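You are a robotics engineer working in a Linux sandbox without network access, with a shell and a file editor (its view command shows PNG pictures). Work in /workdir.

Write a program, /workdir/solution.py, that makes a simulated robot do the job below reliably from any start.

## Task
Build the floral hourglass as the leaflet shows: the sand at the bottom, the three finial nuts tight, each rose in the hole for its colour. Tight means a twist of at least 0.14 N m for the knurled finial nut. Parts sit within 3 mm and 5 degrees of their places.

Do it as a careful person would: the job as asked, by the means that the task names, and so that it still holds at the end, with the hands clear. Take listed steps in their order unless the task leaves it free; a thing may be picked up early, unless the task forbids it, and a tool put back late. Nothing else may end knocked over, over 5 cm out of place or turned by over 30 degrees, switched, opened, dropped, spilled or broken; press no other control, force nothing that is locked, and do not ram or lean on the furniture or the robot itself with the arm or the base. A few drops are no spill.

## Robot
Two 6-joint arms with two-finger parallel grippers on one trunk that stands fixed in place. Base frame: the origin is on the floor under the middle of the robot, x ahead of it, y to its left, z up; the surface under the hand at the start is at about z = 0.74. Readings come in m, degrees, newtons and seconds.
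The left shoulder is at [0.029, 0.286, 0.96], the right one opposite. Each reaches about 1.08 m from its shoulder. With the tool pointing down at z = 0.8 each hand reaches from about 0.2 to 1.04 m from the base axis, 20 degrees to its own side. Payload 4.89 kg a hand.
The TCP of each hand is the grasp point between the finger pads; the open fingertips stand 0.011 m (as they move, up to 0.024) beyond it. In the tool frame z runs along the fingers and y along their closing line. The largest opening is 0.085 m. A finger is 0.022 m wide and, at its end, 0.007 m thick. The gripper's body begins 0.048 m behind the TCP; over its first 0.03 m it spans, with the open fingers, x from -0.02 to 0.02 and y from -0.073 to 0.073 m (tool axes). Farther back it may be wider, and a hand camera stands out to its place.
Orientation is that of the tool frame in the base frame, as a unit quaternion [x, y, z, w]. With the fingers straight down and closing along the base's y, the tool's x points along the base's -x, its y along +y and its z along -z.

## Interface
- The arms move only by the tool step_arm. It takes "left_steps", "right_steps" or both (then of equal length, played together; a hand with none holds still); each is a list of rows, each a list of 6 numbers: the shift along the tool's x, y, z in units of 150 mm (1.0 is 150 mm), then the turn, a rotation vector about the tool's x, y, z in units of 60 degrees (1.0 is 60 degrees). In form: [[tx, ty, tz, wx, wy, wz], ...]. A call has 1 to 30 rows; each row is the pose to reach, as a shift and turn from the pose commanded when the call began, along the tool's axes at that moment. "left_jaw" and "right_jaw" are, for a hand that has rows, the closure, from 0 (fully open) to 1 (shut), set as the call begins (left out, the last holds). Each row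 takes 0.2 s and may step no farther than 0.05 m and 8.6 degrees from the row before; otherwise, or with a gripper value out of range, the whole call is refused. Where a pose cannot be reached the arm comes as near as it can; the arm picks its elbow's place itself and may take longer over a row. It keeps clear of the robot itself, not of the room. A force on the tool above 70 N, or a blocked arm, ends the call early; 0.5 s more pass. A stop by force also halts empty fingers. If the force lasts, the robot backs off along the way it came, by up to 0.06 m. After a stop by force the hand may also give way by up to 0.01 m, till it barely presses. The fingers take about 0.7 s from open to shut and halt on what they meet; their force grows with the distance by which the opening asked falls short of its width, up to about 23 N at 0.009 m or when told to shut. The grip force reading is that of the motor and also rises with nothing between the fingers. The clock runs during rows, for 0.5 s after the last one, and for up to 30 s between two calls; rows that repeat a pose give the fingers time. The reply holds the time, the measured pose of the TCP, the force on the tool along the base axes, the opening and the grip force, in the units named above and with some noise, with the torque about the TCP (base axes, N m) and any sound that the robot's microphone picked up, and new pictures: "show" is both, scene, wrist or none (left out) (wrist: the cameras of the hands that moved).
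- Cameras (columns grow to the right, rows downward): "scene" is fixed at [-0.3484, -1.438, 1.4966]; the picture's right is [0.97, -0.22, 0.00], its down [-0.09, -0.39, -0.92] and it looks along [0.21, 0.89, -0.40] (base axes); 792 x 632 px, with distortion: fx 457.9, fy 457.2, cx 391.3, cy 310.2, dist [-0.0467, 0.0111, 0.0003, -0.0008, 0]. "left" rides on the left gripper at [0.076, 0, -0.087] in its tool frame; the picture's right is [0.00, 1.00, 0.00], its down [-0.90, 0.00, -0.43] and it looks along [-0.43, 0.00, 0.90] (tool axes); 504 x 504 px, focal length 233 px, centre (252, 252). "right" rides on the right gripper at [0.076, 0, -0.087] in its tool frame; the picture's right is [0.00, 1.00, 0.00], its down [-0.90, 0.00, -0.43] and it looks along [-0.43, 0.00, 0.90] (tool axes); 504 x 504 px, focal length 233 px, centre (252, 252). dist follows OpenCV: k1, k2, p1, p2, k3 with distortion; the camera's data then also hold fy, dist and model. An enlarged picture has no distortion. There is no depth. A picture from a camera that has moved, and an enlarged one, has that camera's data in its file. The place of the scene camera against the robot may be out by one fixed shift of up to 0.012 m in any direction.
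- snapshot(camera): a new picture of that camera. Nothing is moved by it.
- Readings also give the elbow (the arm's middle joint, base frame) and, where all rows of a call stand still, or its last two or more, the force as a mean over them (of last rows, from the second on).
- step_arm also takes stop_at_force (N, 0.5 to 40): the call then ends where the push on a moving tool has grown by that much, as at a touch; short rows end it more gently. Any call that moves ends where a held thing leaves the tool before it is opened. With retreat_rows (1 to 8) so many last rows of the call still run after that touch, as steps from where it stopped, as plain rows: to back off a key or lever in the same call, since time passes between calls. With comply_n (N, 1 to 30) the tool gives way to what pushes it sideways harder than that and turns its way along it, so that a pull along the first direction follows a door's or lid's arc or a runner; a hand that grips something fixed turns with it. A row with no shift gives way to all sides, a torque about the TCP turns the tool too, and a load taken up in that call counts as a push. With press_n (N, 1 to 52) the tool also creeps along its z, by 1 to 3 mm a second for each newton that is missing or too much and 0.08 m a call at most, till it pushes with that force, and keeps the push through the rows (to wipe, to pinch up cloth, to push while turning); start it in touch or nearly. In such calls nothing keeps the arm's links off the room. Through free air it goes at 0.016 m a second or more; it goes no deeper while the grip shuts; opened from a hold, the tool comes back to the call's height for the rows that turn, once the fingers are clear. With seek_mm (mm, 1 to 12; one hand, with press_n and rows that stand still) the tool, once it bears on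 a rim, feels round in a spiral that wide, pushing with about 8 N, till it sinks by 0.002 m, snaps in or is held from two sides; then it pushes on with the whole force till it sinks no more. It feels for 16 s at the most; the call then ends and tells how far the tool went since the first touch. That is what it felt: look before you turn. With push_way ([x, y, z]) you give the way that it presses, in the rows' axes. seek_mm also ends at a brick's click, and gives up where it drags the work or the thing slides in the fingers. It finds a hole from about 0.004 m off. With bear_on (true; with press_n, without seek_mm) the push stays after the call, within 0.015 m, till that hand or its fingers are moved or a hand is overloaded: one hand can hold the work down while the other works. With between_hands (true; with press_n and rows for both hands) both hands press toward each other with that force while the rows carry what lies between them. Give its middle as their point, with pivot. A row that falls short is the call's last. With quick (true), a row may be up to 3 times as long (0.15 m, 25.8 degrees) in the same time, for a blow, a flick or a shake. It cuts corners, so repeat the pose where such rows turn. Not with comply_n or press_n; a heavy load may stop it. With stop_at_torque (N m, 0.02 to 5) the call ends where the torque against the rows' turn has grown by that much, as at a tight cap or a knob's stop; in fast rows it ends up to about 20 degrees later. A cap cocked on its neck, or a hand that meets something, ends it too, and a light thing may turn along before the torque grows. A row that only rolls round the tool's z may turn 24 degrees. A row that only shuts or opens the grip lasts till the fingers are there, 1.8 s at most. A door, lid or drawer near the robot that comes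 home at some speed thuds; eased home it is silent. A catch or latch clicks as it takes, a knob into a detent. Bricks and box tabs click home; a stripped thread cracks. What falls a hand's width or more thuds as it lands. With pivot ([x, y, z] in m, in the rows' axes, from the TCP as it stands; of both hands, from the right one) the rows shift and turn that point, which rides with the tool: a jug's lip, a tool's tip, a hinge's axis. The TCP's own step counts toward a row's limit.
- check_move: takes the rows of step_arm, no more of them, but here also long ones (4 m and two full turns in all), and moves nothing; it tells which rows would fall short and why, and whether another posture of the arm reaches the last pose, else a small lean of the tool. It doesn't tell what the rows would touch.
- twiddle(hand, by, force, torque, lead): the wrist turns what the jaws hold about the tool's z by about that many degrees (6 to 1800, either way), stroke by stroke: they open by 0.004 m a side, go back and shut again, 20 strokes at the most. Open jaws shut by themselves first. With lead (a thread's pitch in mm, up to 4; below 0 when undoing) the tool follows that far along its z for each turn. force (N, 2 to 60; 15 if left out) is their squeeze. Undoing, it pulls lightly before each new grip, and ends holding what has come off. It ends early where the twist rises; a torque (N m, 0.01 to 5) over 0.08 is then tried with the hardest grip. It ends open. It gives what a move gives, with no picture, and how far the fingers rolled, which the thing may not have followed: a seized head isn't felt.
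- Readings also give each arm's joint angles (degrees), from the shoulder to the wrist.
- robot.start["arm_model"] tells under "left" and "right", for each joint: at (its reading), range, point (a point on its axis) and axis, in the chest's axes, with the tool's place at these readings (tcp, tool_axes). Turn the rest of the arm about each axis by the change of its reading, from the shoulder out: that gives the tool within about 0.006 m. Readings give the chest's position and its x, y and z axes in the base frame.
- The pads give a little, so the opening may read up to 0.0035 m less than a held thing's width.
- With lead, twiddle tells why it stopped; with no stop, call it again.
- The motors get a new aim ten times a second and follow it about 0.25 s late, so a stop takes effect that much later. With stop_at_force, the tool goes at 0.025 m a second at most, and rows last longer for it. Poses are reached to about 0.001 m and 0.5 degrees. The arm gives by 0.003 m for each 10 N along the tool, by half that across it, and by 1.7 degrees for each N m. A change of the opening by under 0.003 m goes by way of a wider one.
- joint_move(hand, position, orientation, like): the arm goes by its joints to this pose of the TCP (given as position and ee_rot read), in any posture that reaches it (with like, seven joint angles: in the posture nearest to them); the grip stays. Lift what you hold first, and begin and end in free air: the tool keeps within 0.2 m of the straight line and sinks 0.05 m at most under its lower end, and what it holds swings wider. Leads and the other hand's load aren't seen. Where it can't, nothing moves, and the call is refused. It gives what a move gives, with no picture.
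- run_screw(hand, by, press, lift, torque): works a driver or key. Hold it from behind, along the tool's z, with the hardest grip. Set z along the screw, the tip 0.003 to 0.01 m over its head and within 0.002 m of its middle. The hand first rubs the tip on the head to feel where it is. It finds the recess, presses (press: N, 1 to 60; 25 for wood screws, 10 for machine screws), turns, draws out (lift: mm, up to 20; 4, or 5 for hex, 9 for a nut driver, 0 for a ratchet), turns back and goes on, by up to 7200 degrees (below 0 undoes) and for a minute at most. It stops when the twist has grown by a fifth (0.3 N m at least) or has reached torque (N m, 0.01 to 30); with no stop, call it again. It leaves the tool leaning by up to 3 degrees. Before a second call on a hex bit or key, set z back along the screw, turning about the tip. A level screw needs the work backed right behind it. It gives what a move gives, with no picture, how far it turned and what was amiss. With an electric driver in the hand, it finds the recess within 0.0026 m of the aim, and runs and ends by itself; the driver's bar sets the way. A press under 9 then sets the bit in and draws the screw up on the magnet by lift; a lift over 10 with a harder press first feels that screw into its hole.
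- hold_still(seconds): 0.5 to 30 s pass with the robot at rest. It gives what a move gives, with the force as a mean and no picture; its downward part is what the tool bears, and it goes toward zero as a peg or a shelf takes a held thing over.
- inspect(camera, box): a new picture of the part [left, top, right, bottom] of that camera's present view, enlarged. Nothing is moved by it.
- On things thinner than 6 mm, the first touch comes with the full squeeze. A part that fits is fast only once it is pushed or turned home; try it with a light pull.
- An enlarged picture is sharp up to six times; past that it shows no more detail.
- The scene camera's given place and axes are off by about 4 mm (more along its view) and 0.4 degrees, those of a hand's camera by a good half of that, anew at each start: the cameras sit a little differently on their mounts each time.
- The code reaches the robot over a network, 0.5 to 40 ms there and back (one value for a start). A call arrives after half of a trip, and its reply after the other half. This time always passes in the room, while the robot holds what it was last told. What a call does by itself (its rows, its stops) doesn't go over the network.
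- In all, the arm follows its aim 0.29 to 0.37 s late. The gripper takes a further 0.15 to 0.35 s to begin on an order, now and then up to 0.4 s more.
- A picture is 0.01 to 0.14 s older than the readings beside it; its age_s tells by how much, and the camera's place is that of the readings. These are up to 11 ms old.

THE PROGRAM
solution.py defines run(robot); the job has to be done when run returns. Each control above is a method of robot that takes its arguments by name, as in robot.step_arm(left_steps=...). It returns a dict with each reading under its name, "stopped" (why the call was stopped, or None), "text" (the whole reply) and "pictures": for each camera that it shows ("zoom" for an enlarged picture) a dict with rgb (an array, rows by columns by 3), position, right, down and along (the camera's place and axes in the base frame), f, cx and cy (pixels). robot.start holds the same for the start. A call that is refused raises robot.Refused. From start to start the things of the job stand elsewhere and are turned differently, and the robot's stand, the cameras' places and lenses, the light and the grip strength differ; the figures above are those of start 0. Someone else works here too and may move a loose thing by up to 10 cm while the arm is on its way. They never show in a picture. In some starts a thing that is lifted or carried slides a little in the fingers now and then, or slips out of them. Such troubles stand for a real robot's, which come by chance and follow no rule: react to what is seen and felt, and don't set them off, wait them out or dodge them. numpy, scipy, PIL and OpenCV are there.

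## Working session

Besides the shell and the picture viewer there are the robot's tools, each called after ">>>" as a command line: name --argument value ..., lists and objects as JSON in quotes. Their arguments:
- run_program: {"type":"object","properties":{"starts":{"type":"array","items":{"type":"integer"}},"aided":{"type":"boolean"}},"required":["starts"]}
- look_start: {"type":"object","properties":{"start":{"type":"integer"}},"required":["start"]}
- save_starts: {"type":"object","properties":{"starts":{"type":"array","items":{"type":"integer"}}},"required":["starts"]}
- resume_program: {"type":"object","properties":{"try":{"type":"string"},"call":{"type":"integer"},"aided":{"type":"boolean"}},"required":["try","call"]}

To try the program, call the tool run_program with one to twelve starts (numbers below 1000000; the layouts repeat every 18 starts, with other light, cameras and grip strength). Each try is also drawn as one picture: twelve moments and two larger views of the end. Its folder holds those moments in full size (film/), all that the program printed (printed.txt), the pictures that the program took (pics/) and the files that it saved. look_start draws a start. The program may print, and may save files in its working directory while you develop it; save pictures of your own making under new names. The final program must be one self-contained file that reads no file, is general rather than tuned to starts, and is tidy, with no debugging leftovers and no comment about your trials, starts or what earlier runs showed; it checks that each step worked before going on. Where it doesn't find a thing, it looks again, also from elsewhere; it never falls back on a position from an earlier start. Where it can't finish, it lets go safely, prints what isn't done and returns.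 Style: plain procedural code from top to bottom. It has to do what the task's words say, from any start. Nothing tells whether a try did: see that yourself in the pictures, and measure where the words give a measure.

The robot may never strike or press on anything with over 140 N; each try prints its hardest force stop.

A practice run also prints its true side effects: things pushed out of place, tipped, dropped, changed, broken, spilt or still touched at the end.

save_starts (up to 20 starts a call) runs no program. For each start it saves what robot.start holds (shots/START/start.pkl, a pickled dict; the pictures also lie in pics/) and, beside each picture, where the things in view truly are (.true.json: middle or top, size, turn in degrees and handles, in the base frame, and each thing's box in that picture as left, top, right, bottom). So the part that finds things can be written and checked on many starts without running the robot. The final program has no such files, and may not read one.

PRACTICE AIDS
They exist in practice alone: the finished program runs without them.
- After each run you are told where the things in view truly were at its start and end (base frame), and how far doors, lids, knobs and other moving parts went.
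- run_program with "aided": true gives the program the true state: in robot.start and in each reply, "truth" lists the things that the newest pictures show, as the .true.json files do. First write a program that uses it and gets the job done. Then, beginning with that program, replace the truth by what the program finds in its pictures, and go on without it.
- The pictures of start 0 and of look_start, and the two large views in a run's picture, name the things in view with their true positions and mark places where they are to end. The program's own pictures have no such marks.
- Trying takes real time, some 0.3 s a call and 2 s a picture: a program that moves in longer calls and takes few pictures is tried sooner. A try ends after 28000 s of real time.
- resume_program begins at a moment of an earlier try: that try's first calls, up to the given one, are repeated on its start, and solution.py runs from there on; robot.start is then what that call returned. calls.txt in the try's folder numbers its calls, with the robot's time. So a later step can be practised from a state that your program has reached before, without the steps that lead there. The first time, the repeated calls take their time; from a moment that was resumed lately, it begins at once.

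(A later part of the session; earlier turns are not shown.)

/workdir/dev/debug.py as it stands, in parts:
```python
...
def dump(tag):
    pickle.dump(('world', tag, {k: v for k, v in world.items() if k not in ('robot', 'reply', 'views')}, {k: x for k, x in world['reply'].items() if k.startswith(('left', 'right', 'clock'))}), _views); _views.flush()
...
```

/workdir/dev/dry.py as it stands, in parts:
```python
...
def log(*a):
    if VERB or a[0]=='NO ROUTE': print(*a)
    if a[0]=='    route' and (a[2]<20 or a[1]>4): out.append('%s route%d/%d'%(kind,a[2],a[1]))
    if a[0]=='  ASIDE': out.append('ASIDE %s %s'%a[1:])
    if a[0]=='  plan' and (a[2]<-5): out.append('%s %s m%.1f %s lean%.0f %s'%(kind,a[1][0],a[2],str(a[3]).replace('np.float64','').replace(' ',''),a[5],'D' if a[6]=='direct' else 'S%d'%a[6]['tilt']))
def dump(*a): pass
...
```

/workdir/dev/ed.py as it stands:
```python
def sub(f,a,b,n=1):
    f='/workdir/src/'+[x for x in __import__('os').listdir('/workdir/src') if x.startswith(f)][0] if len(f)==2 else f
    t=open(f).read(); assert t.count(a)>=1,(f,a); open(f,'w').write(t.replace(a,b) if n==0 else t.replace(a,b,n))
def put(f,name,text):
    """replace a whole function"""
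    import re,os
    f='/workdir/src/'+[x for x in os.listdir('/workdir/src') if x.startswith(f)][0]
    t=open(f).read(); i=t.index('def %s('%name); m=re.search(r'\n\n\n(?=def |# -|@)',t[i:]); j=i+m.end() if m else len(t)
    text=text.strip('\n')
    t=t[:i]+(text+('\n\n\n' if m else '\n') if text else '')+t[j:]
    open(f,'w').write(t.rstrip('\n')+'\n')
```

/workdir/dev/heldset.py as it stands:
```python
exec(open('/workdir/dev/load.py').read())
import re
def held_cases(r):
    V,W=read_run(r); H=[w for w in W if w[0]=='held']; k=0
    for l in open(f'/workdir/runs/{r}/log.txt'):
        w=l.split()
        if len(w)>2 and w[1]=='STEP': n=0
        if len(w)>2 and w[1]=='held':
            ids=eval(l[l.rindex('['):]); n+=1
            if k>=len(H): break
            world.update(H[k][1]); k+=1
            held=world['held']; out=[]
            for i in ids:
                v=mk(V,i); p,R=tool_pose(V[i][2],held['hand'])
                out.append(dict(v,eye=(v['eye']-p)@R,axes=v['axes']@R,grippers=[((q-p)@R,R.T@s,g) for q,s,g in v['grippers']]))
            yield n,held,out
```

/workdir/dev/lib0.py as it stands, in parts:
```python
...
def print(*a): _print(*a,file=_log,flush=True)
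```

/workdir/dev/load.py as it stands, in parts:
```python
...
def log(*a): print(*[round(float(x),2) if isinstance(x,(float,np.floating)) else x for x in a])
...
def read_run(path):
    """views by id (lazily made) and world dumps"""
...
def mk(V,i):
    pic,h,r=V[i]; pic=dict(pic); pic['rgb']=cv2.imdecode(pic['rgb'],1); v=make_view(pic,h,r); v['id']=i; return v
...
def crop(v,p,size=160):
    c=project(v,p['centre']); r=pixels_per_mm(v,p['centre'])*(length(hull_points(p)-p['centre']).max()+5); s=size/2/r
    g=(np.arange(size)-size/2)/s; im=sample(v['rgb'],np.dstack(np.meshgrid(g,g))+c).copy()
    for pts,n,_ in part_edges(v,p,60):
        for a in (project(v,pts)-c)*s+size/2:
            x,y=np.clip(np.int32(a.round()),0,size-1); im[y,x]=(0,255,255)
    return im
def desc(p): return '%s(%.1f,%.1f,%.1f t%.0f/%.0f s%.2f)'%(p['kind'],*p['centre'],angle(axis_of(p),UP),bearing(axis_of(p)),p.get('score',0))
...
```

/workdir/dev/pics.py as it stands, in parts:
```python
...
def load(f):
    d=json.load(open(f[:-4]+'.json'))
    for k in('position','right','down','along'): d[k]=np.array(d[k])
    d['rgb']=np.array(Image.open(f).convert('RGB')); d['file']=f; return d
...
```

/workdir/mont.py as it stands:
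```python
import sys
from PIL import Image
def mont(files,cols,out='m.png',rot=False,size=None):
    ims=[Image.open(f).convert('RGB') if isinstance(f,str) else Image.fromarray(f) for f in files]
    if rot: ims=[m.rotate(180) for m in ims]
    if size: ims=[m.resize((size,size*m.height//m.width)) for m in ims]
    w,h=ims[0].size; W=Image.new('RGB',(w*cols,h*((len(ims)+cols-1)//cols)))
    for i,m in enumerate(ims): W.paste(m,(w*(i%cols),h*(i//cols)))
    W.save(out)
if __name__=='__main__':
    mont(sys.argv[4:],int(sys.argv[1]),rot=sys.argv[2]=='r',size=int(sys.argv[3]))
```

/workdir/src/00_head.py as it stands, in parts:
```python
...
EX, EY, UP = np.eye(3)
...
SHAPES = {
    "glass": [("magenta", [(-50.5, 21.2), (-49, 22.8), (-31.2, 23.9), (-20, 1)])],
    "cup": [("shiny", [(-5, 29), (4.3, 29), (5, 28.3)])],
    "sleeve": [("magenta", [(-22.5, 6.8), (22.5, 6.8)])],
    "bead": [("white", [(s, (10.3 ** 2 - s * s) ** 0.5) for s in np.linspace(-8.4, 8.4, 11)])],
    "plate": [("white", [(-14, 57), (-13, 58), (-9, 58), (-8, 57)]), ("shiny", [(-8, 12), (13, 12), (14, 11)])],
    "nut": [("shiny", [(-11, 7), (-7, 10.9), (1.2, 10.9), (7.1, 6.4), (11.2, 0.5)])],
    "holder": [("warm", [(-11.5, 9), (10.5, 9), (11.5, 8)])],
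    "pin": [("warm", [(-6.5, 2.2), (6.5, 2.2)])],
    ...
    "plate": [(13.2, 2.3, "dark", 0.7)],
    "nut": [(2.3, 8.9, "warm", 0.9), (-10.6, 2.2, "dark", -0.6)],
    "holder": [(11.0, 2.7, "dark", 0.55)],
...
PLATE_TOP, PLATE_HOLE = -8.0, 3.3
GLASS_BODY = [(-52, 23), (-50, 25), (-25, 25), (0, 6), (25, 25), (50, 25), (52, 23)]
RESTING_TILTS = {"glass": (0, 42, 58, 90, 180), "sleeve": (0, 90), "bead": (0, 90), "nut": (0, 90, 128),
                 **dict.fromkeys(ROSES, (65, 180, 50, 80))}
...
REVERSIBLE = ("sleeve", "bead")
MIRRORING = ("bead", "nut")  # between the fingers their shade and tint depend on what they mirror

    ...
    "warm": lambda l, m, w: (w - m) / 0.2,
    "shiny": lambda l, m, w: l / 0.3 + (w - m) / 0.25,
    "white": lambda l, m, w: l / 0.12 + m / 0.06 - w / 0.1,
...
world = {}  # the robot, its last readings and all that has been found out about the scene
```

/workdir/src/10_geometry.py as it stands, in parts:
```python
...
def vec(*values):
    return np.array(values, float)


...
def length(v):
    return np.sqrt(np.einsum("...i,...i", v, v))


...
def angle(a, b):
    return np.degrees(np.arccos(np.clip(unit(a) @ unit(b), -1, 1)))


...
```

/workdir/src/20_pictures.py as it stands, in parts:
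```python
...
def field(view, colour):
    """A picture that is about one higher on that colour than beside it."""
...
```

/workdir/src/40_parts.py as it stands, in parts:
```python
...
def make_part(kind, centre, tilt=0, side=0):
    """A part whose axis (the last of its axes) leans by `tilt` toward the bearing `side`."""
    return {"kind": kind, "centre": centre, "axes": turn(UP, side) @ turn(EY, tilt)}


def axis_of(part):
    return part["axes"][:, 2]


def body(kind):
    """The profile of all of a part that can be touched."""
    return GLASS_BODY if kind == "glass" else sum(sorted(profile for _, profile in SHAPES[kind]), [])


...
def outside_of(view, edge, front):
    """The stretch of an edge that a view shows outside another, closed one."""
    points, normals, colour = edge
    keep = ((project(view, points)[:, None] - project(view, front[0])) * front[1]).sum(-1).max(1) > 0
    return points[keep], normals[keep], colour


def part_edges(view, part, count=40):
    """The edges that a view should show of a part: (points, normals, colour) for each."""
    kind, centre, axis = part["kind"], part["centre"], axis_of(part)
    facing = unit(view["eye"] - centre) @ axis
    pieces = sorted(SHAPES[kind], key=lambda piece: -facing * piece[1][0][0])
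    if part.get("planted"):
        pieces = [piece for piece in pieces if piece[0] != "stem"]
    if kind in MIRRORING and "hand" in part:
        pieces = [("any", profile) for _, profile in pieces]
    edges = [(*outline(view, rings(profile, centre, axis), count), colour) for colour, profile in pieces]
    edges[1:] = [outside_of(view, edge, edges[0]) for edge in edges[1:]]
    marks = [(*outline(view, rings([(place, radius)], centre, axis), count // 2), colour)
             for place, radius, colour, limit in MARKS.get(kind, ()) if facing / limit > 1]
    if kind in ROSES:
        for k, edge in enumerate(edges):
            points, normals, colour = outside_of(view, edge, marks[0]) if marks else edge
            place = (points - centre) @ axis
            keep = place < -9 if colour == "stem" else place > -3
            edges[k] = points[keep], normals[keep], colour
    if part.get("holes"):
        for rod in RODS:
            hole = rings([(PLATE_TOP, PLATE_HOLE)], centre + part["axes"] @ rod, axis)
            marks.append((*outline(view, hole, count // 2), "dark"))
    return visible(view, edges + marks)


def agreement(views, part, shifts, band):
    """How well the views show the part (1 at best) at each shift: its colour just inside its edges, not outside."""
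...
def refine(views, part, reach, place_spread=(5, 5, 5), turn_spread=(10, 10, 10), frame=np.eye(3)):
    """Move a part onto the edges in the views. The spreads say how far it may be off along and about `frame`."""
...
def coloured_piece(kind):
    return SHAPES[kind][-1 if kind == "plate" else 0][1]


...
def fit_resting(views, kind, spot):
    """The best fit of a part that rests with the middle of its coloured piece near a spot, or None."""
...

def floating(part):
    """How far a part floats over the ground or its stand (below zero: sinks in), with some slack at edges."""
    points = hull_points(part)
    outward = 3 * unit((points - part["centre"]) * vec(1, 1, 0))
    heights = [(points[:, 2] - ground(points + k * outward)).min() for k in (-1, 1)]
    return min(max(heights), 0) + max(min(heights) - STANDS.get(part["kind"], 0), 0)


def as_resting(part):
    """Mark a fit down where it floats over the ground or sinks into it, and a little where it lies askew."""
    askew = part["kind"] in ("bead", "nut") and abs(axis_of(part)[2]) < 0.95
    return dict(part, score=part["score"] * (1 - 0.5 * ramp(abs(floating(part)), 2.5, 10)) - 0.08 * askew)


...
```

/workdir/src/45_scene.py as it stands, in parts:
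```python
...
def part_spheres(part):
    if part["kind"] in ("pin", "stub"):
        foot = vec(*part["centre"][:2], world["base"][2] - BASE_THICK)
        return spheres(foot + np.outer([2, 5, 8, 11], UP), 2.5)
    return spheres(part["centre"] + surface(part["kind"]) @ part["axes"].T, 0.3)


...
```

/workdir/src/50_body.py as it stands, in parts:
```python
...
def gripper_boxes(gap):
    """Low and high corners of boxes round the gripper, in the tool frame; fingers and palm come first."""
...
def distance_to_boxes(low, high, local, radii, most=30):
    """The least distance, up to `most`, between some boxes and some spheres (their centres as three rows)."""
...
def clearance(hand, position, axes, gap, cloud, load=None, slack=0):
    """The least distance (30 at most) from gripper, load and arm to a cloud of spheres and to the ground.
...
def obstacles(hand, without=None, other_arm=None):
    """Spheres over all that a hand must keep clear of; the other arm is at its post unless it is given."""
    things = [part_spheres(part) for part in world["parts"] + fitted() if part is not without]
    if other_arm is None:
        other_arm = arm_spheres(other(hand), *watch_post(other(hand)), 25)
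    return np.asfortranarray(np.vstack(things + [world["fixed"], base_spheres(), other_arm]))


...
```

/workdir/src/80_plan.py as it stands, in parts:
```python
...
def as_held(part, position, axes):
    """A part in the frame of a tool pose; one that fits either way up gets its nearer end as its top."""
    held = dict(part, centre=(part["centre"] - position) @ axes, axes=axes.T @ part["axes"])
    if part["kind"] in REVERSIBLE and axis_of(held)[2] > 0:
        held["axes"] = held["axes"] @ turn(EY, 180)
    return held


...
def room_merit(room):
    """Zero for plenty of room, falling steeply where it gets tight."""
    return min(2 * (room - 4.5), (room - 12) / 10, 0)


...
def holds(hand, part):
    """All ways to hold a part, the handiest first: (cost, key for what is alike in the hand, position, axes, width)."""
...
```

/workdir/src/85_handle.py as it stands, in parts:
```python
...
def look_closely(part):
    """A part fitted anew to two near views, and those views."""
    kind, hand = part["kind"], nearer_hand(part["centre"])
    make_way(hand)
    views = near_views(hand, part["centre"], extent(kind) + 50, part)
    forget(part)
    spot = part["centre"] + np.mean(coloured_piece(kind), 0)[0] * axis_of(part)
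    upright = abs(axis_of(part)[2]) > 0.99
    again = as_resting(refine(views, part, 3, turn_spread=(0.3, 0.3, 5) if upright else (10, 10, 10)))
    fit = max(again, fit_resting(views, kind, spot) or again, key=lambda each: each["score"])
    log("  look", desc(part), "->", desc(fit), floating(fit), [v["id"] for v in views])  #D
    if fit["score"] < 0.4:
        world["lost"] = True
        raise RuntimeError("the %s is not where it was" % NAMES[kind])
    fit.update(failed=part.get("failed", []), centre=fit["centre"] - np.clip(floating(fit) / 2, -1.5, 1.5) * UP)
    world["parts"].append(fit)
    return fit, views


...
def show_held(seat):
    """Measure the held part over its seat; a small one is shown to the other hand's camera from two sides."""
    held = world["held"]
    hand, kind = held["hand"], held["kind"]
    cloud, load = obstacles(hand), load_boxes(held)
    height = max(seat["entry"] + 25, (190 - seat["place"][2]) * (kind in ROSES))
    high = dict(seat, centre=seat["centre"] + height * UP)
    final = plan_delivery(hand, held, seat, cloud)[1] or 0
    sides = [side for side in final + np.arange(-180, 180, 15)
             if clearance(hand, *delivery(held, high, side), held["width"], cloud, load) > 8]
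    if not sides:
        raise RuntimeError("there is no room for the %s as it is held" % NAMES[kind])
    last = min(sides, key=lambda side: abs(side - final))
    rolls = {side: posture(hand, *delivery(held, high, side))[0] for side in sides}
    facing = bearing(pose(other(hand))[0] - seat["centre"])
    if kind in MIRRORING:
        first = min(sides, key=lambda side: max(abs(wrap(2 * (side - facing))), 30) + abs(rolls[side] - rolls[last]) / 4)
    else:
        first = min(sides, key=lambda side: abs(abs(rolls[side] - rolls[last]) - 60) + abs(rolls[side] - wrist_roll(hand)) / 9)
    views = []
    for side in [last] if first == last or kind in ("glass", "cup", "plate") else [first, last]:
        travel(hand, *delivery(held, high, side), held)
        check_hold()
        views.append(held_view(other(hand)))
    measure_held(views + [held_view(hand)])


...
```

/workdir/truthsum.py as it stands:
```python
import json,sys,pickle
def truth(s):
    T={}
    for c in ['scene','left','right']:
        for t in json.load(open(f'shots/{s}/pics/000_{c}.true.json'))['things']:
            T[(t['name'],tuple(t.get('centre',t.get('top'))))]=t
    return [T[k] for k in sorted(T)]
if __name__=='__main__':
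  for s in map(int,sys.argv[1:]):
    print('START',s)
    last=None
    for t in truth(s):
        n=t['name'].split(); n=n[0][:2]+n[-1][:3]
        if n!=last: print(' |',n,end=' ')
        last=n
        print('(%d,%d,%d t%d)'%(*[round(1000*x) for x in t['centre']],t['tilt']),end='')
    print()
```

```bash
cd /workdir && cat dev/hv.py; awk '$1>646 && $1<668' runs/019_start36/log.txt | grep -v "^ *[0-9.]* *\(v\|e\|route\) " | sed 's/np.float64//g' | cut -c1-190 | sed -n '3,16p'; grep -h " held " runs/019_start36/log.txt | awk '$1>646 && $1<1100' | sed 's/np.float64//g; s/array//g' | cut -c1-75;  grep -h " held \| look " runs/019_start47/log.txt | awk '$1>778 && $1<1000' | sed 's/np.float64//g; s/array//g' | cut -c1-125; grep -B9 "glass slipped" runs/019_start42/log.txt | grep -v "^ *[0-9.]* *\(v\|e\|route\) " | cut -c1-190
```

```text
"""hv.py run:time ... -> crops of the first held measurement after that time"""
exec(open('/workdir/dev/heldset.py').read())
ims=[]
for a in sys.argv[1:]:
    r,t=a.split(':')
    l=next(l for l in open(f'/workdir/runs/{r}/log.txt') if ' held [' in l and float(l.split()[0])>float(t)); i=eval(l[l.rindex('['):])[0]
    for n,held,views in held_cases(r):
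        if views[0]['id']==i:
            print(held['centre'],axis_of(held),held['width'],[round(quality([v],held),2) for v in views])
            ims.append(np.vstack([crop(v,held,220) for v in ([views[0]]+views)[-3:]])); break
from PIL import Image
Image.fromarray(np.hstack(ims)).save('/workdir/m.png')
 651.1   look nut(594.0,-228.4,759.6 t0/14 s0.79) -> nut(593.9,-228.3,759.7 t0/107 s0.89) 0.6 [166, 167]
 651.1   plan right -2.01 ((0, 1, 0), 9.8, 0.8, -1.0) lean 0.05 direct
 653.8       . 467 r 4 {'right_jaw': 0.56} [ 594.  -226.9  834.2] F [0.8, -0.8, 0.5] Tz 0.04 gap 38.2 j7 50.8 
 653.8   last look nut(593.9,-228.3,759.5 t0/120 s0.84) 0.8 168
 654.9       . 469 r 2 {} [ 593.6 -227.8  825. ] F [0.1, 0.0, 0.1] Tz -0.03 gap 38.2 j7 50.7 
 658.5       . 470 r 15 {'stop_at_force': 5} [ 593.7 -228.3  779.1] F [0.5, 0.0, 0.0] Tz 0.03 gap 38.2 j7 50.7 
 659.7       . 471 r 1 {'right_jaw': 1.0} [ 593.7 -228.4  778.4] F [-0.2, 1.1, 0.2] Tz -0.02 gap 20.3 j7 50.7 
 659.7   gripped 20.3 21.8 [-0.2 -0.1 -0.3]
 661.2       . 472 r 4 {'stop_at_force': 12} [ 594.3 -228.8  791.4] F [-0.6, 0.0, 0.1] Tz 0.02 gap 20.3 j7 50.6 
 662.3       . 473 r 3 {} [ 594.4 -228.8  813.6] F [0.8, -0.1, -0.9] Tz 0.03 gap 0.2 j7 50.7 stopped in row 3 (right hand): the held thing left the tool; the commanded pose is now the measur
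 662.3 SETBACK the nut slipped out
 662.3 SEARCH
 666.2       . 474 r 16 {'right_jaw': 0.0} [ 542.3 -282.1 1004.2] F [0.3, -0.2, 0.5] Tz -0.03 gap 85.3 j7 -73.9 
 662.3       . 473 r 3 {} [ 594.4 -228.8  813.6] F [0.8, -0.1, -0.9] Tz 0.0
 719.5   held [(([-0. ,  0.1,  0.1]), (0.1), [0.55, 0.55, 0.56]), (([-0. , 
 735.6   held [(([ 0.,  0., -0.]), (0.0), [0.49, 0.6, 0.51]), (([ 0.,  0., 
 875.9   held [(([0.5, 0.3, 0.3]), (0.1), [0.7, 0.67]), (([0.5, 0.3, 0.3]),
 898.2   held [(([-0.7,  0.3, -0.4]), (0.1), [0.73, 0.52, 0.72]), (([-0.7, 
 950.7   held [(([ 0.4, -0.1,  0.3]), (0.1), [0.73, 0.66]), (([ 0.4, -0.1, 
1060.6   held [(([ 0.2,  0.2, -0.1]), (0.0), [0.64, 0.69, 0.48]), (([ 0.2, 
1073.3   held [(([0.2, 0.2, 0.1]), (0.0), [0.65, 0.65, 0.49]), (([0.2, 0.2,
 782.6   look nut(466.3,-237.7,750.5 t0/-152 s0.37) -> nut(468.8,-237.4,754.3 t0/-1 s0.40) 2.93 [176, 177]
 784.6   last look nut(468.5,-237.6,752.8 t0/-34 s0.40) 0.41 178
 799.6   held [(([-0.8, -0.3,  0.1]), (0.0), [0.58, 0.63, 0.61]), (([-0.8, -0.3,  0.1]), (0.0), [0.58, 0.63, 0.61])] [179, 18
 815.8   held [(([ 0.3, -0.1,  0.5]), (12.0), [0.74, 0.7, 0.68]), (([ 0.1, -0.1,  0.3]), (0.0), [0.58, 0.64, 0.63])] [184, 18
 848.7   held [(([-0.3,  0.1, -0.1]), (0.0), [0.67, 0.62, 0.63]), (([-0.3,  0.1, -0.1]), (0.0), [0.67, 0.62, 0.63])] [189, 19
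 932.3   look nut(558.7,-264.0,762.2 t0/-56 s0.65) -> nut(558.5,-263.3,758.5 t121/-41 s0.71) -0.42 [194, 195]
 936.0   last look nut(558.4,-263.6,758.3 t120/-43 s0.80) 0.82 196
 956.3   look nut(559.0,-265.0,758.7 t90/-32 s0.80) -> nut(558.8,-265.9,758.7 t87/-30 s0.60) -1.36 [197, 198]
 963.8   last look nut(559.0,-266.1,758.9 t87/-29 s0.83) 0.9 199
 987.7   look nut(558.7,-264.4,761.0 t0/97 s0.83) -> nut(557.7,-264.1,761.0 t0/127 s0.92) 1.12 [200, 201]
 990.0   last look nut(557.7,-264.1,760.8 t0/158 s0.83) 0.74 202
  85.9       . 67 l 15 {'stop_at_force': 5} [758.6 161.2 847.7] F [0.1, 0.2, -0.5] Tz 0.01 gap 66.3 j7 9.8 
  88.0       . 68 l 1 {'left_jaw': 1.0} [758.6 161.2 848. ] F [-1.0, -0.7, 0.0] Tz -0.02 gap 48.7 j7 9.8 
  88.0   gripped 48.7 50 [-0.1  0.3  0.3]
  89.4       . 69 l 4 {'stop_at_force': 12} [758.3 161.4 859.1] F [0.6, 0.2, -2.1] Tz -0.02 gap 48.7 j7 9.8 
  91.5       . 70 l 3 {} [758.2 161.3 902.5] F [0.0, 0.4, -0.2] Tz 0.01 gap 0.0 j7 9.8 stopped in row 3 (left hand): the held thing left the tool; the commanded pose is now the measured one
  91.5 SETBACK the glass slipped out
```

```bash
cd /workdir && export OMP_NUM_THREADS=1 OPENBLAS_NUM_THREADS=1 && python3 dev/hv.py 019_start36:540 019_start36:719 019_start36:898 019_start36:1060 019_start47:799 019_start47:815
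```

```text
[-1.24  0.32 19.73] [ 0.  0. -1.] 21.2 [0.75, 0.67, 0.65]
[ 0.86 -1.65 19.38] [-0. -0. -1.] 20.299999999999997 [0.55, 0.55, 0.56]
[ 0.14  0.64 19.37] [-0. -0. -1.] 22.2 [0.73, 0.52, 0.72]
[-0.11 -1.29 19.16] [ 0.01  0.01 -1.  ] 20.6 [0.64, 0.69, 0.48]
[-0.24  0.22 19.05] [-0. -0. -1.] 20.400000000000002 [0.58, 0.63, 0.61]
[ 0.02  0.1  19.51] [-0.21 -0.01 -0.98] 20.400000000000002 [0.74, 0.7, 0.68]
```

View /workdir/m.png

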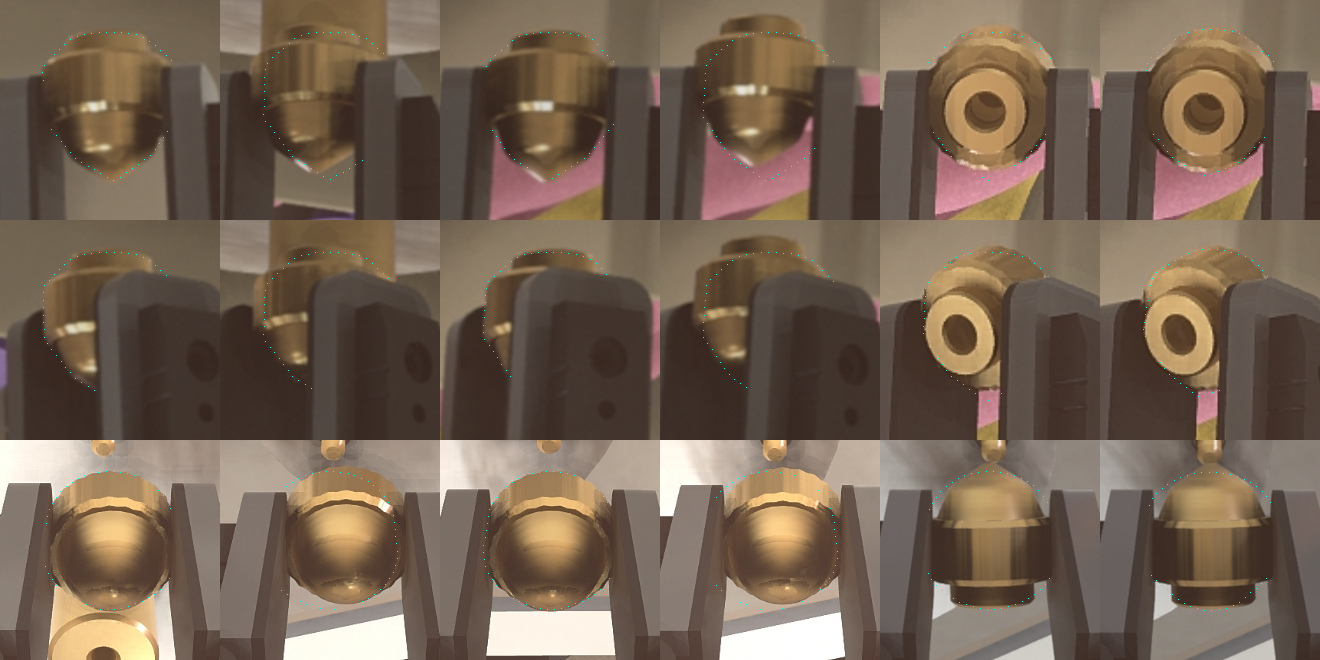

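```bash
cd /workdir && export OMP_NUM_THREADS=1 OPENBLAS_NUM_THREADS=1 && cat > dev/vv.py <<'E'
"""vv.py run:id,id ... -> m.png of whole views"""
exec(open('/workdir/dev/load.py').read())
from PIL import Image
ims=[]; S=int(__import__('os').environ.get('S',330))
for a in sys.argv[1:]:
    r,ids=a.split(':'); V,W=read_run(r)
    for i in eval('['+ids+']'): ims.append(cv2.resize(cv2.imdecode(V[i][0]['rgb'],1),(S,S),interpolation=cv2.INTER_AREA))
n=min(len(ims),4 if len(ims)!=6 else 3); ims+=[ims[0]*0]*(-len(ims)%n)
Image.fromarray(np.vstack([np.hstack(ims[k:k+n]) for k in range(0,len(ims),n)])).save('/workdir/m.png')
E
awk '$1>1094' runs/019_start44/log.txt | grep "look\|plan\|force': 5" | sed 's/np.float64//g; s/stopped in.*/STOP/; s/{.centre.*//' | cut -c1-150 | head -12;  awk '$1>435 && $1<480' runs/019_start44/log.txt | grep "look\|plan\|force': 5\|gripped" | sed 's/np.float64//g; s/stopped in.*/STOP/; s/{.centre.*//' | cut -c1-150 | head -6
```

```text
1101.0   look cream(718.3,-407.5,756.0 t72/13 s0.90) -> cream(718.9,-407.6,755.5 t76/12 s0.85) 0.03 [232, 233]
1101.0   plan right -20.63 ((88, 3, -7), -0.4, 4.3, -6.5) lean 12.36 
1109.0   last look cream(718.5,-407.6,755.5 t76/12 s0.85) 0.87 234
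1113.4       . 689 r 15 {'stop_at_force': 5} [ 694.4 -413.1  774.5] F [0.0, 0.3, 1.1] Tz -0.01 gap 20.2 j7 -25.3 STOP
1120.5   look cream(718.9,-407.6,755.5 t76/12 s0.85) -> cream(718.8,-407.6,755.3 t76/12 s0.85) 0.03 [235, 236]
1120.5   plan right -22.35 ((-88, 3, 7), -0.3, 6.2, -6.5) lean 11.85 
1130.4   last look cream(718.6,-407.4,755.6 t76/12 s0.84) 0.87 237
1134.9       . 699 r 15 {'stop_at_force': 5} [ 694.  -412.8  774.3] F [-0.1, 0.4, 0.9] Tz -0.04 gap 19.0 j7 154.6 STOP
1145.3   look cream(718.8,-407.6,755.3 t76/12 s0.85) -> cream(718.9,-407.5,755.3 t76/12 s0.83) 0.04 [238, 239]
1145.3   plan right -23.48 ((88, 3, -7), -0.3, 7.3, -6.5) lean 11.81 
1152.0   last look cream(718.7,-407.5,755.3 t76/12 s0.83) 0.84 240
1156.4       . 709 r 15 {'stop_at_force': 5} [ 694.6 -412.9  774.3] F [0.7, -0.4, 0.9] Tz 0.02 gap 19.4 j7 -24.8 STOP
 439.5   look sleeve(723.8,228.2,746.2 t89/167 s0.85) -> sleeve(723.9,228.1,745.1 t90/167 s0.87) -1.47 [134, 135]
 439.5   plan left -12.53 ((-64, 1, 7), 3.8, 3.1, -8.0) lean 25.88 
 444.4   last look sleeve(723.9,228.1,745.3 t89/167 s0.77) 0.69 136
 449.4       . 334 l 15 {'stop_at_force': 5} [709.6 230.8 766.7] F [-0.5, -0.4, -0.7] Tz -0.04 gap 30.0 j7 -9.1 
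 450.9   gripped 0.1 13.6 [-0.3 -1.2  0.3]
 457.7   look sleeve(723.9,228.1,745.8 t90/167 s0.87) -> sleeve(724.2,227.9,745.4 t90/167 s0.00) -1.24 [137, 138]
```

```bash
cd /workdir && export OMP_NUM_THREADS=1 OPENBLAS_NUM_THREADS=1 && S=320 python3 dev/vv.py 019_start47:176,177 019_start44:232,234,135,136,137,237
```

```text
(no output)
```

View /workdir/m.png

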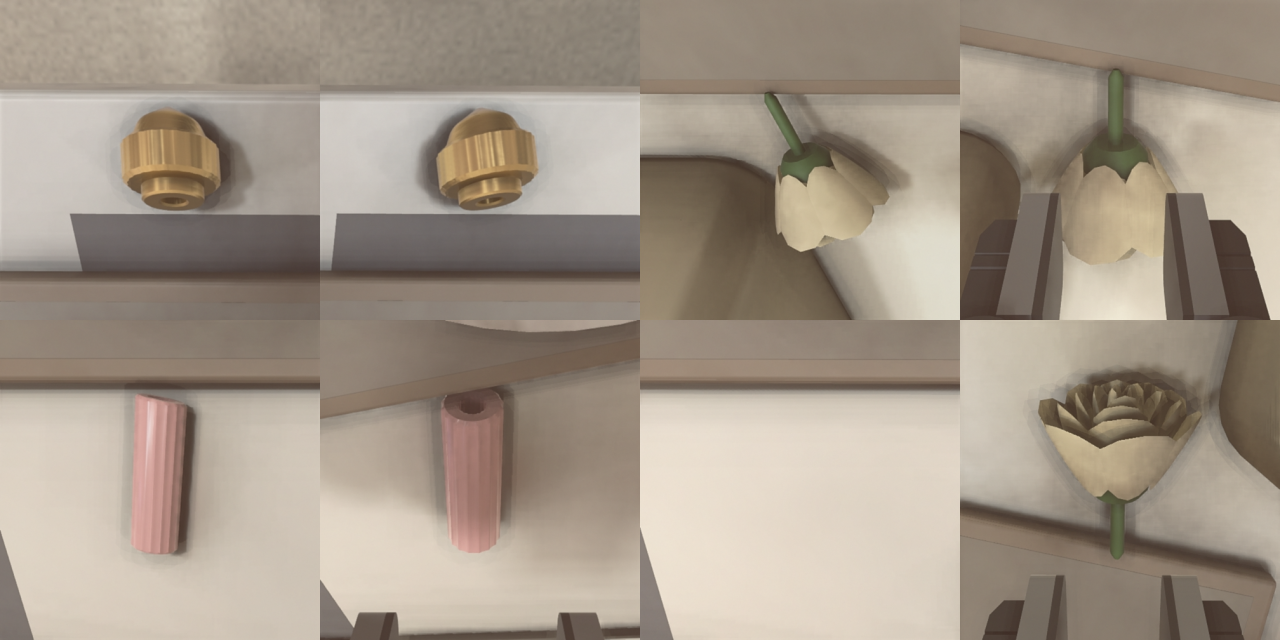

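```bash
cd /workdir && export OMP_NUM_THREADS=1 OPENBLAS_NUM_THREADS=1 && cat > /tmp/p.py <<'E'
exec(open('/workdir/dev/load.py').read())
V,W=read_run('019_start44'); world.update(W[-1][1]); world['reply']=W[-1][2]
part=[p for p in world['parts'] if p['kind']=='cream'][0]; part['failed']=[]
pickle.dump((dict(world),part),open('/tmp/w44.pkl','wb'))
F=world['fixed']; near=F[(length(F[:,:2]-part['centre'][:2])<70)&(F[:,2]>765)]
top=near[near[:,2]>near[:,2].max()-14]
print(near[:,2].max(),top[:,:3].round().astype(int).tolist()); print(world['board'],world['site'])
cloud=obstacles('right',part); res={}
for cost,key,position,axes,width in holds('right',part):
    room=min(clearance('right',position+h*UP,axes,width+10,cloud) for h in (0,30))
    held=dict(as_held(part,position,axes),width=width); own=part_spheres(held)
    d=distance_to_boxes(*gripper_boxes(width+6),own.T[:3],own[:,3])
    k=(width,key[1],d>1.5); m=room_merit(room)-cost
    if m>res.get(k,(-99,))[0]: res[k]=(round(m,1),round(room,1),key,round(d,1),round(angle(axes[:,2],-UP)))
for k in sorted(res): print(k,str(res[k]).replace('np.float64',''))
from PIL import Image
im=Image.open('runs/019_start44/film.png'); print(im.size)
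E
python3 /tmp/p.py; ls runs/019_start44/film | tail -3; grep -A30 SEARCH runs/019_start44/log.txt | grep -B2 " v " | grep " v \| r " | cut -c1-60 | tail -4
```

```text
822.8586008100605 [[731, -467, 818], [730, -459, 819], [730, -450, 820], [729, -440, 811], [731, -441, 820], [732, -435, 812], [732, -434, 818], [735, -472, 813], [734, -470, 818], [734, -447, 823], [736, -440, 822], [738, -431, 811], [738, -433, 819], [743, -437, 818], [747, -431, 813], [744, -435, 818], [755, -430, 813], [757, -429, 818], [769, -431, 823], [774, -429, 823], [777, -427, 823], [782, -429, 823], [784, -427, 823], [724, -465, 818], [724, -456, 819], [724, -439, 811], [724, -430, 818], [724, -430, 818], [733, -430, 818], [742, -430, 811], [750, -430, 813], [759, -430, 818], [768, -429, 823], [777, -429, 823]]
[[-180.  -409.5]
 [ 120.   409.5]] [577.78 -49.83 772.18]
(3.6, 2, np.False_) ((-10.9), (2.0), (120, 2, 7), (-1.5), 46)
(3.6, 2, np.True_) ((-17.2), (-3.2), (88, 2, 0), (1.9), 12)
(3.6, 3, np.False_) ((-7.9), (4.0), (120, 3, 7), (-1.5), 46)
(3.6, 3, np.True_) ((-14.0), (-0.4), (88, 3, -7), (2.9), 12)
(32, 0, np.False_) ((-5.8), (6.5), ((90, 8), 0, 0), (-0.1), 8)
(39, 0, np.True_) ((-27.6), (-8.0), (80, 0, 0), (2.8), 30)
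(39, 1, np.True_) ((-27.6), (-6.7), (112, 1, 3.5), (2.8), 46)
(1280, 1000)
09_897s.png
10_1057s.png
11_1211s.png
 467.7       v 143 l
 467.7       v 144 r
 469.6       v 145 l
 469.6       v 146 r
```

```bash
cd /workdir && export OMP_NUM_THREADS=1 OPENBLAS_NUM_THREADS=1 && cat > dev/looks.py <<'E'
"""logged close looks at a kind"""
exec(open('/workdir/dev/load.py').read())
import re
def looks(kind,runs):
    for r in runs:
        L=[l for l in open(f'/workdir/runs/{r}/log.txt') if '  look '+kind in l]
        if not L: continue
        V,W=read_run(r); world.update([w for w in W if w[0]=='survey'][0][1])
        for l in L:
            a,b=[[float(x) for x in m] for m in re.findall(r'\((\S+),(\S+),(\S+) t(\S+)/(\S+) s(\S+)\)',l)]
            yield r,float(l.split()[0]),make_part(kind,vec(*a[:3]),a[3],a[4]),dict(make_part(kind,vec(*b[:3]),b[3],b[4]),score=b[5]),[mk(V,i) for i in eval(l[l.rindex('['):])]
E
cat > /tmp/p.py <<'E'
exec(open('/workdir/dev/looks.py').read())
from PIL import Image
ims=[]
for r,t,a,b,views in looks('nut',['019_start47']):
    if abs(t-782.6)<1:
        for tilt in (0,90,128):
            RESTING_TILTS['nut']=(tilt,); f=fit_resting(views,'nut',a['centre']); print(tilt,f and (desc(f),floating(f)))
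        for s in (0,180):
            f=refine(views,make_part('nut',vec(467.5,-237.5,751),90,s),4); print(desc(f),floating(f),agreement(views,f,np.zeros((1,3)),2.2)); ims+=[crop(v,f,320) for v in views]
Image.fromarray(np.hstack(ims)).save('m.png')
E
python3 /tmp/p.py
```

```text
0 ('nut(468.9,-237.4,754.2 t0/-24 s0.39)', np.float64(2.853204728650212))
90 ('nut(468.4,-235.8,749.6 t88/120 s0.32)', np.float64(-1.8910432672603292))
128 ('nut(467.8,-239.0,748.7 t132/-119 s0.37)', np.float64(-1.1332787118495844))
nut(469.7,-237.6,749.6 t100/-4 s0.39) -1.7678562828765507 [0.66]
nut(467.1,-237.4,751.5 t79/-179 s0.45) -0.9450380418315945 [0.61]
```

View /workdir/m.png

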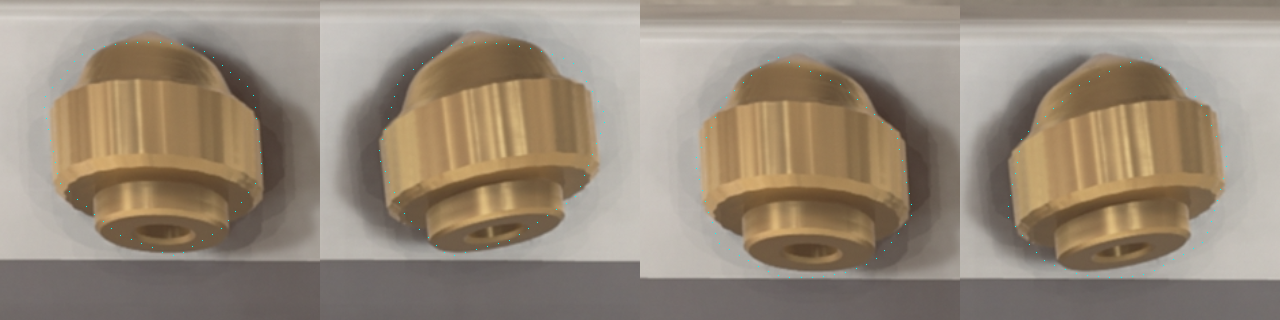

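```bash
cd /workdir && export OMP_NUM_THREADS=1 OPENBLAS_NUM_THREADS=1 && cat > /tmp/e.py <<'E'
exec(open('/workdir/dev/ed.py').read())
sub('00','''    "nut": [("shiny", [(-11, 7), (-7, 10.9), (1.2, 10.9), (7.1, 6.4), (11.2, 0.5)])],
''','''    "nut": [("shiny", [(-7, 10), (-6, 10.9), (1.4, 10.9), (2.3, 10)]),
            ("shiny", [(-11, 6.8), (2.3, 8.6), (5, 7.8), (7.1, 6.4), (9.2, 3.8), (11.2, 0.5)])],
''')
sub('00','''GLASS_BODY = [(-52, 23), (-50, 25), (-25, 25), (0, 6), (25, 25), (50, 25), (52, 23)]
''','''BODIES = {"glass": [(-52, 23), (-50, 25), (-25, 25), (0, 6), (25, 25), (50, 25), (52, 23)],
          "nut": [(-11, 7), (-6.5, 10.9), (1.4, 10.9), (7.1, 6.4), (11.2, 0.5)]}
''')
sub('40','''    return GLASS_BODY if kind == "glass" else sum(sorted(profile for _, profile in SHAPES[kind]), [])''','''    return BODIES.get(kind) or sum(sorted(profile for _, profile in SHAPES[kind]), [])''')
sub('40','''    edges[1:] = [outside_of(view, edge, edges[0]) for edge in edges[1:]]
''','''    if len(edges) == 2:
        front, back = edges
        edges = [outside_of(view, front, back) if kind == "nut" else front, outside_of(view, back, front)]
''')
sub('00','l / 0.3 + (w - m) / 0.25','np.minimum(l, 0.15) / 0.3 + (w - m) / 0.25')
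E
python3 /tmp/e.py; cat > /tmp/p.py <<'E'
exec(open('/workdir/dev/looks.py').read())
from PIL import Image
ims=[]
runs=[x.split('/')[-1] for x in sorted(glob.glob('runs/019*'))]+['016_start2']
for kind in ('nut','cup','plate'):
  S=[]
  for r,t,a,b,views in looks(kind,runs):
    f=fit_resting(views,kind,a['centre']+np.mean(coloured_piece(kind),0)[0]*axis_of(a))
    if f is None: print(r,t,'none',b['score']); continue
    if kind=='nut' and (axis_of(f)[2]<0.99 or b['score']<0.75):
        print(r,t,desc(b),desc(f),round(floating(f),1)); ims.append(crop(views[0],f,250))
    else: S.append([b['score'],f['score'],*(f['centre']-b['centre']),floating(f)])
  print(kind,len(S),np.mean(S,0),np.min(S,0),np.max(S,0))
Image.fromarray(np.hstack(ims[:1]+ims[-4:])).save('m.png')
E
python3 /tmp/p.py
```

```text
019_start40 769.3 none 0.0
019_start45 881.9 nut(570.4,-126.7,749.1 t117/-146 s0.67) nut(572.1,-125.4,752.3 t0/33 s0.49) 0.7
019_start45 895.5 nut(570.3,-126.7,749.6 t116/-146 s0.64) nut(572.0,-125.4,752.8 t0/-2 s0.48) 1.2
019_start45 914.9 nut(570.4,-126.9,749.3 t116/-146 s0.67) nut(572.1,-125.6,752.4 t0/8 s0.48) 0.8
019_start45 930.2 nut(570.5,-126.7,749.4 t117/-146 s0.70) nut(570.7,-126.4,749.2 t123/-151 s0.66) -1.3
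019_start45 951.1 nut(570.4,-126.8,749.4 t116/-147 s0.68) nut(572.1,-125.5,752.5 t0/6 s0.47) 1.0
019_start45 971.1 nut(570.4,-126.7,749.9 t120/-148 s0.68) nut(570.5,-126.4,750.1 t122/-151 s0.63) -0.5
019_start47 782.6 nut(468.8,-237.4,754.3 t0/0 s0.40) nut(466.6,-237.6,748.9 t120/-174 s0.62) -1.6
019_start47 932.3 nut(558.5,-263.3,758.5 t121/-41 s0.71) nut(555.6,-262.5,757.7 t135/-162 s0.53) -0.7
019_start47 956.3 nut(558.8,-265.9,758.7 t87/-30 s0.60) nut(558.4,-265.7,758.9 t88/-30 s0.70) -1.1
016_start2 974.3 nut(469.9,-197.2,749.3 t95/110 s0.70) nut(470.1,-197.6,749.4 t92/110 s0.72) -1.3
nut 40 [ 0.89  0.87 -0.03  0.01 -0.36  0.08] [ 0.76  0.76 -0.1  -0.06 -0.54 -0.73] [ 0.93  0.92  0.06  0.07 -0.27  0.96]
cup 12 [ 0.92  0.91 -0.01  0.    0.01  0.08] [ 0.9   0.9  -0.05 -0.05 -0.03  0.  ] [0.92 0.92 0.05 0.04 0.04 0.62]
plate 12 [ 0.9   0.9  -0.01  0.   -0.01  0.08] [ 0.85  0.85 -0.04 -0.04 -0.05  0.  ] [0.92 0.92 0.05 0.05 0.05 0.49]
```

View /workdir/m.png

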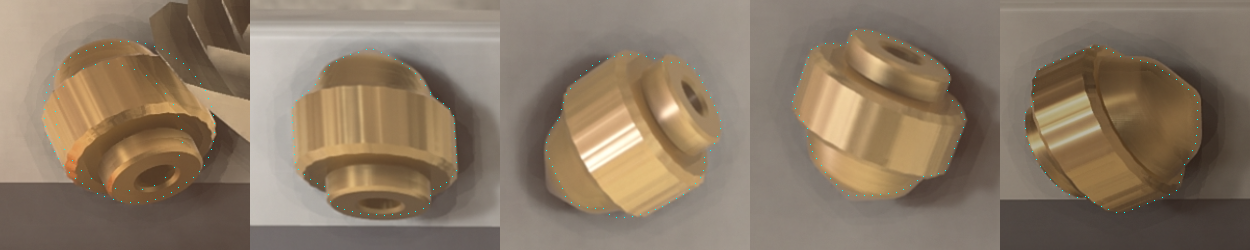

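```bash
cd /workdir && export OMP_NUM_THREADS=1 OPENBLAS_NUM_THREADS=1 && cat > /tmp/e.py <<'E'
exec(open('/workdir/dev/ed.py').read())
sub('00','''"nut": [(2.3, 8.9, "warm", 0.9), (-10.6, 2.2, "dark", -0.6)],''','''"nut": [(2.3, 8.9, "warm", 0.9), (-11, 6.5, "any", -0.2), (-11, 2.8, "any", -0.2)],''')
sub('00','"nut": (0, 90, 128)','"nut": (0, 90, 120)')
sub('40','''def floating(part):''','''def roll_about(views, part):
    """Fits of a roundish part lying in each direction; its outline alone hardly tells them apart."""
    return [as_resting(refine(views, make_part(part["kind"], part["centre"], tilt, side), 3, turn_spread=(30, 30, 30)))
            for tilt in RESTING_TILTS[part["kind"]][1:] for side in range(0, 360, 30)]


def floating(part):''')
sub('85','''    log("  look",''','''    if kind in ROUNDISH and fit["score"] < 0.75:
        fit = max([fit] + roll_about(views, fit), key=lambda each: each["score"])
    log("  look",''')
sub('00','''MIRRORING = ("bead", "nut")  # between the fingers their shade and tint depend on what they mirror''','''ROUNDISH = ("bead", "nut")  # glossy too: between the fingers their shade and tint depend on what they mirror''')
for f in ('40','85'): sub(f,'MIRRORING','ROUNDISH',0)
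sub('40','''part["kind"] in ("bead", "nut") and abs''','''part["kind"] in ROUNDISH and abs''')
E
python3 /tmp/e.py; sed -i "s/^    if kind=='nut' and/    if kind=='nut' and f['score']<.75: t0=time.time(); F=sorted([f]+roll_about(views,f),key=lambda e:-e['score']); f=F[0]; print(round(time.time()-t0,1),round(max(e['score'] for e in F if angle(axis_of(e),axis_of(f))>15),2),end=' ')\n&/; s/for kind in ('nut','cup','plate')/for kind in ('nut',)/" /tmp/p.py; python3 /tmp/p.py
```

```text
019_start40 769.3 none 0.0
0.5 0.63 019_start45 881.9 nut(570.4,-126.7,749.1 t117/-146 s0.67) nut(570.6,-126.7,749.3 t117/-148 s0.69) -1.6
0.5 0.56 019_start45 895.5 nut(570.3,-126.7,749.6 t116/-146 s0.64) nut(570.5,-125.3,751.9 t69/-178 s0.56) -1.1
0.5 0.55 019_start45 914.9 nut(570.4,-126.9,749.3 t116/-146 s0.67) nut(570.5,-125.5,751.3 t71/-178 s0.56) -1.7
0.5 0.56 019_start45 930.2 nut(570.5,-126.7,749.4 t117/-146 s0.70) nut(571.0,-126.0,750.2 t112/-150 s0.60) -0.9
0.5 0.53 019_start45 951.1 nut(570.4,-126.8,749.4 t116/-147 s0.68) nut(571.1,-126.1,750.5 t111/-150 s0.61) -0.7
0.5 0.6 019_start45 971.1 nut(570.4,-126.7,749.9 t120/-148 s0.68) nut(570.9,-126.1,751.2 t112/-149 s0.60) -0.0
0.5 0.47 019_start47 782.6 nut(468.8,-237.4,754.3 t0/0 s0.40) nut(469.3,-236.8,750.3 t113/32 s0.50) -0.7
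0.5 0.6 019_start47 932.3 nut(558.5,-263.3,758.5 t121/-41 s0.71) nut(558.2,-263.2,758.0 t82/-59 s0.64) -2.5
0.5 0.56 019_start47 956.3 nut(558.8,-265.9,758.7 t87/-30 s0.60) nut(558.3,-265.6,758.8 t90/-29 s0.74) -1.0
0.5 0.56 016_start2 974.3 nut(469.9,-197.2,749.3 t95/110 s0.70) nut(470.1,-197.8,749.2 t90/111 s0.72) -1.6
nut 40 [ 0.89  0.87 -0.03  0.01 -0.36  0.08] [ 0.76  0.76 -0.1  -0.06 -0.54 -0.73] [ 0.93  0.92  0.06  0.07 -0.27  0.96]
```

View /workdir/m.png

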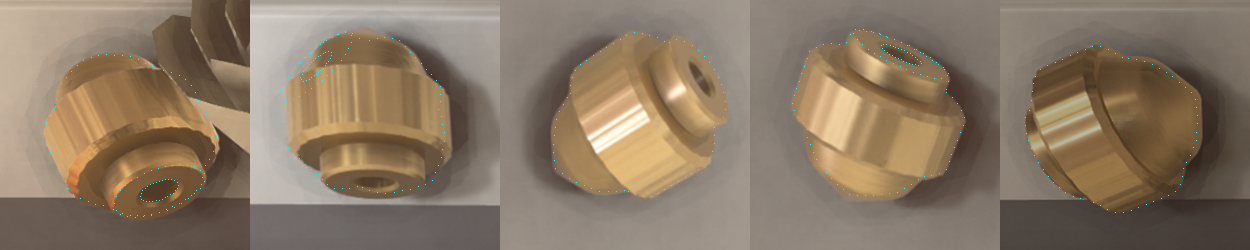

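```bash
cd /workdir && export OMP_NUM_THREADS=1 OPENBLAS_NUM_THREADS=1 && cat > /tmp/q.py <<'E'
exec(open('/workdir/dev/looks.py').read())
from PIL import Image
seed={782.6:(466.6,-237.6,749.3,120,-178),932.3:(558.5,-263.3,758.5,121,-41),895.5:(570.4,-126.7,749.4,118,-147),956.3:(558.4,-265.7,758.9,90,-30),974.3:(470.1,-197.6,749.4,91,110)}
C=[]
for r,t,a,b,views in looks('nut',['019_start45','019_start47','016_start2']):
    if t in seed:
        for v in views:
            for c in ('shiny','any','warm','nut','dark'): field(v,c)
        C.append((make_part('nut',vec(*seed[t][:3]),*seed[t][3:]),views))
pickle.dump(C,open('/tmp/nuts.pkl','wb'))
ims=[]
for p,views in C[:3]:
    f=refine(views,p,1.5); print(desc(f)); ims.append(np.vstack([crop(views[0],f,400),crop(dict(views[0],rgb=np.uint8(np.clip(field(views[0],'shiny')*40+100,0,255))[...,None].repeat(3,2)),f,400)]))
Image.fromarray(np.hstack(ims)).save('m.png')
E
python3 /tmp/q.py
```

```text
nut(570.6,-126.4,750.1 t117/-149 s0.73)
nut(466.9,-237.5,749.4 t118/-176 s0.76)
nut(558.1,-263.1,758.6 t122/-44 s0.89)
```

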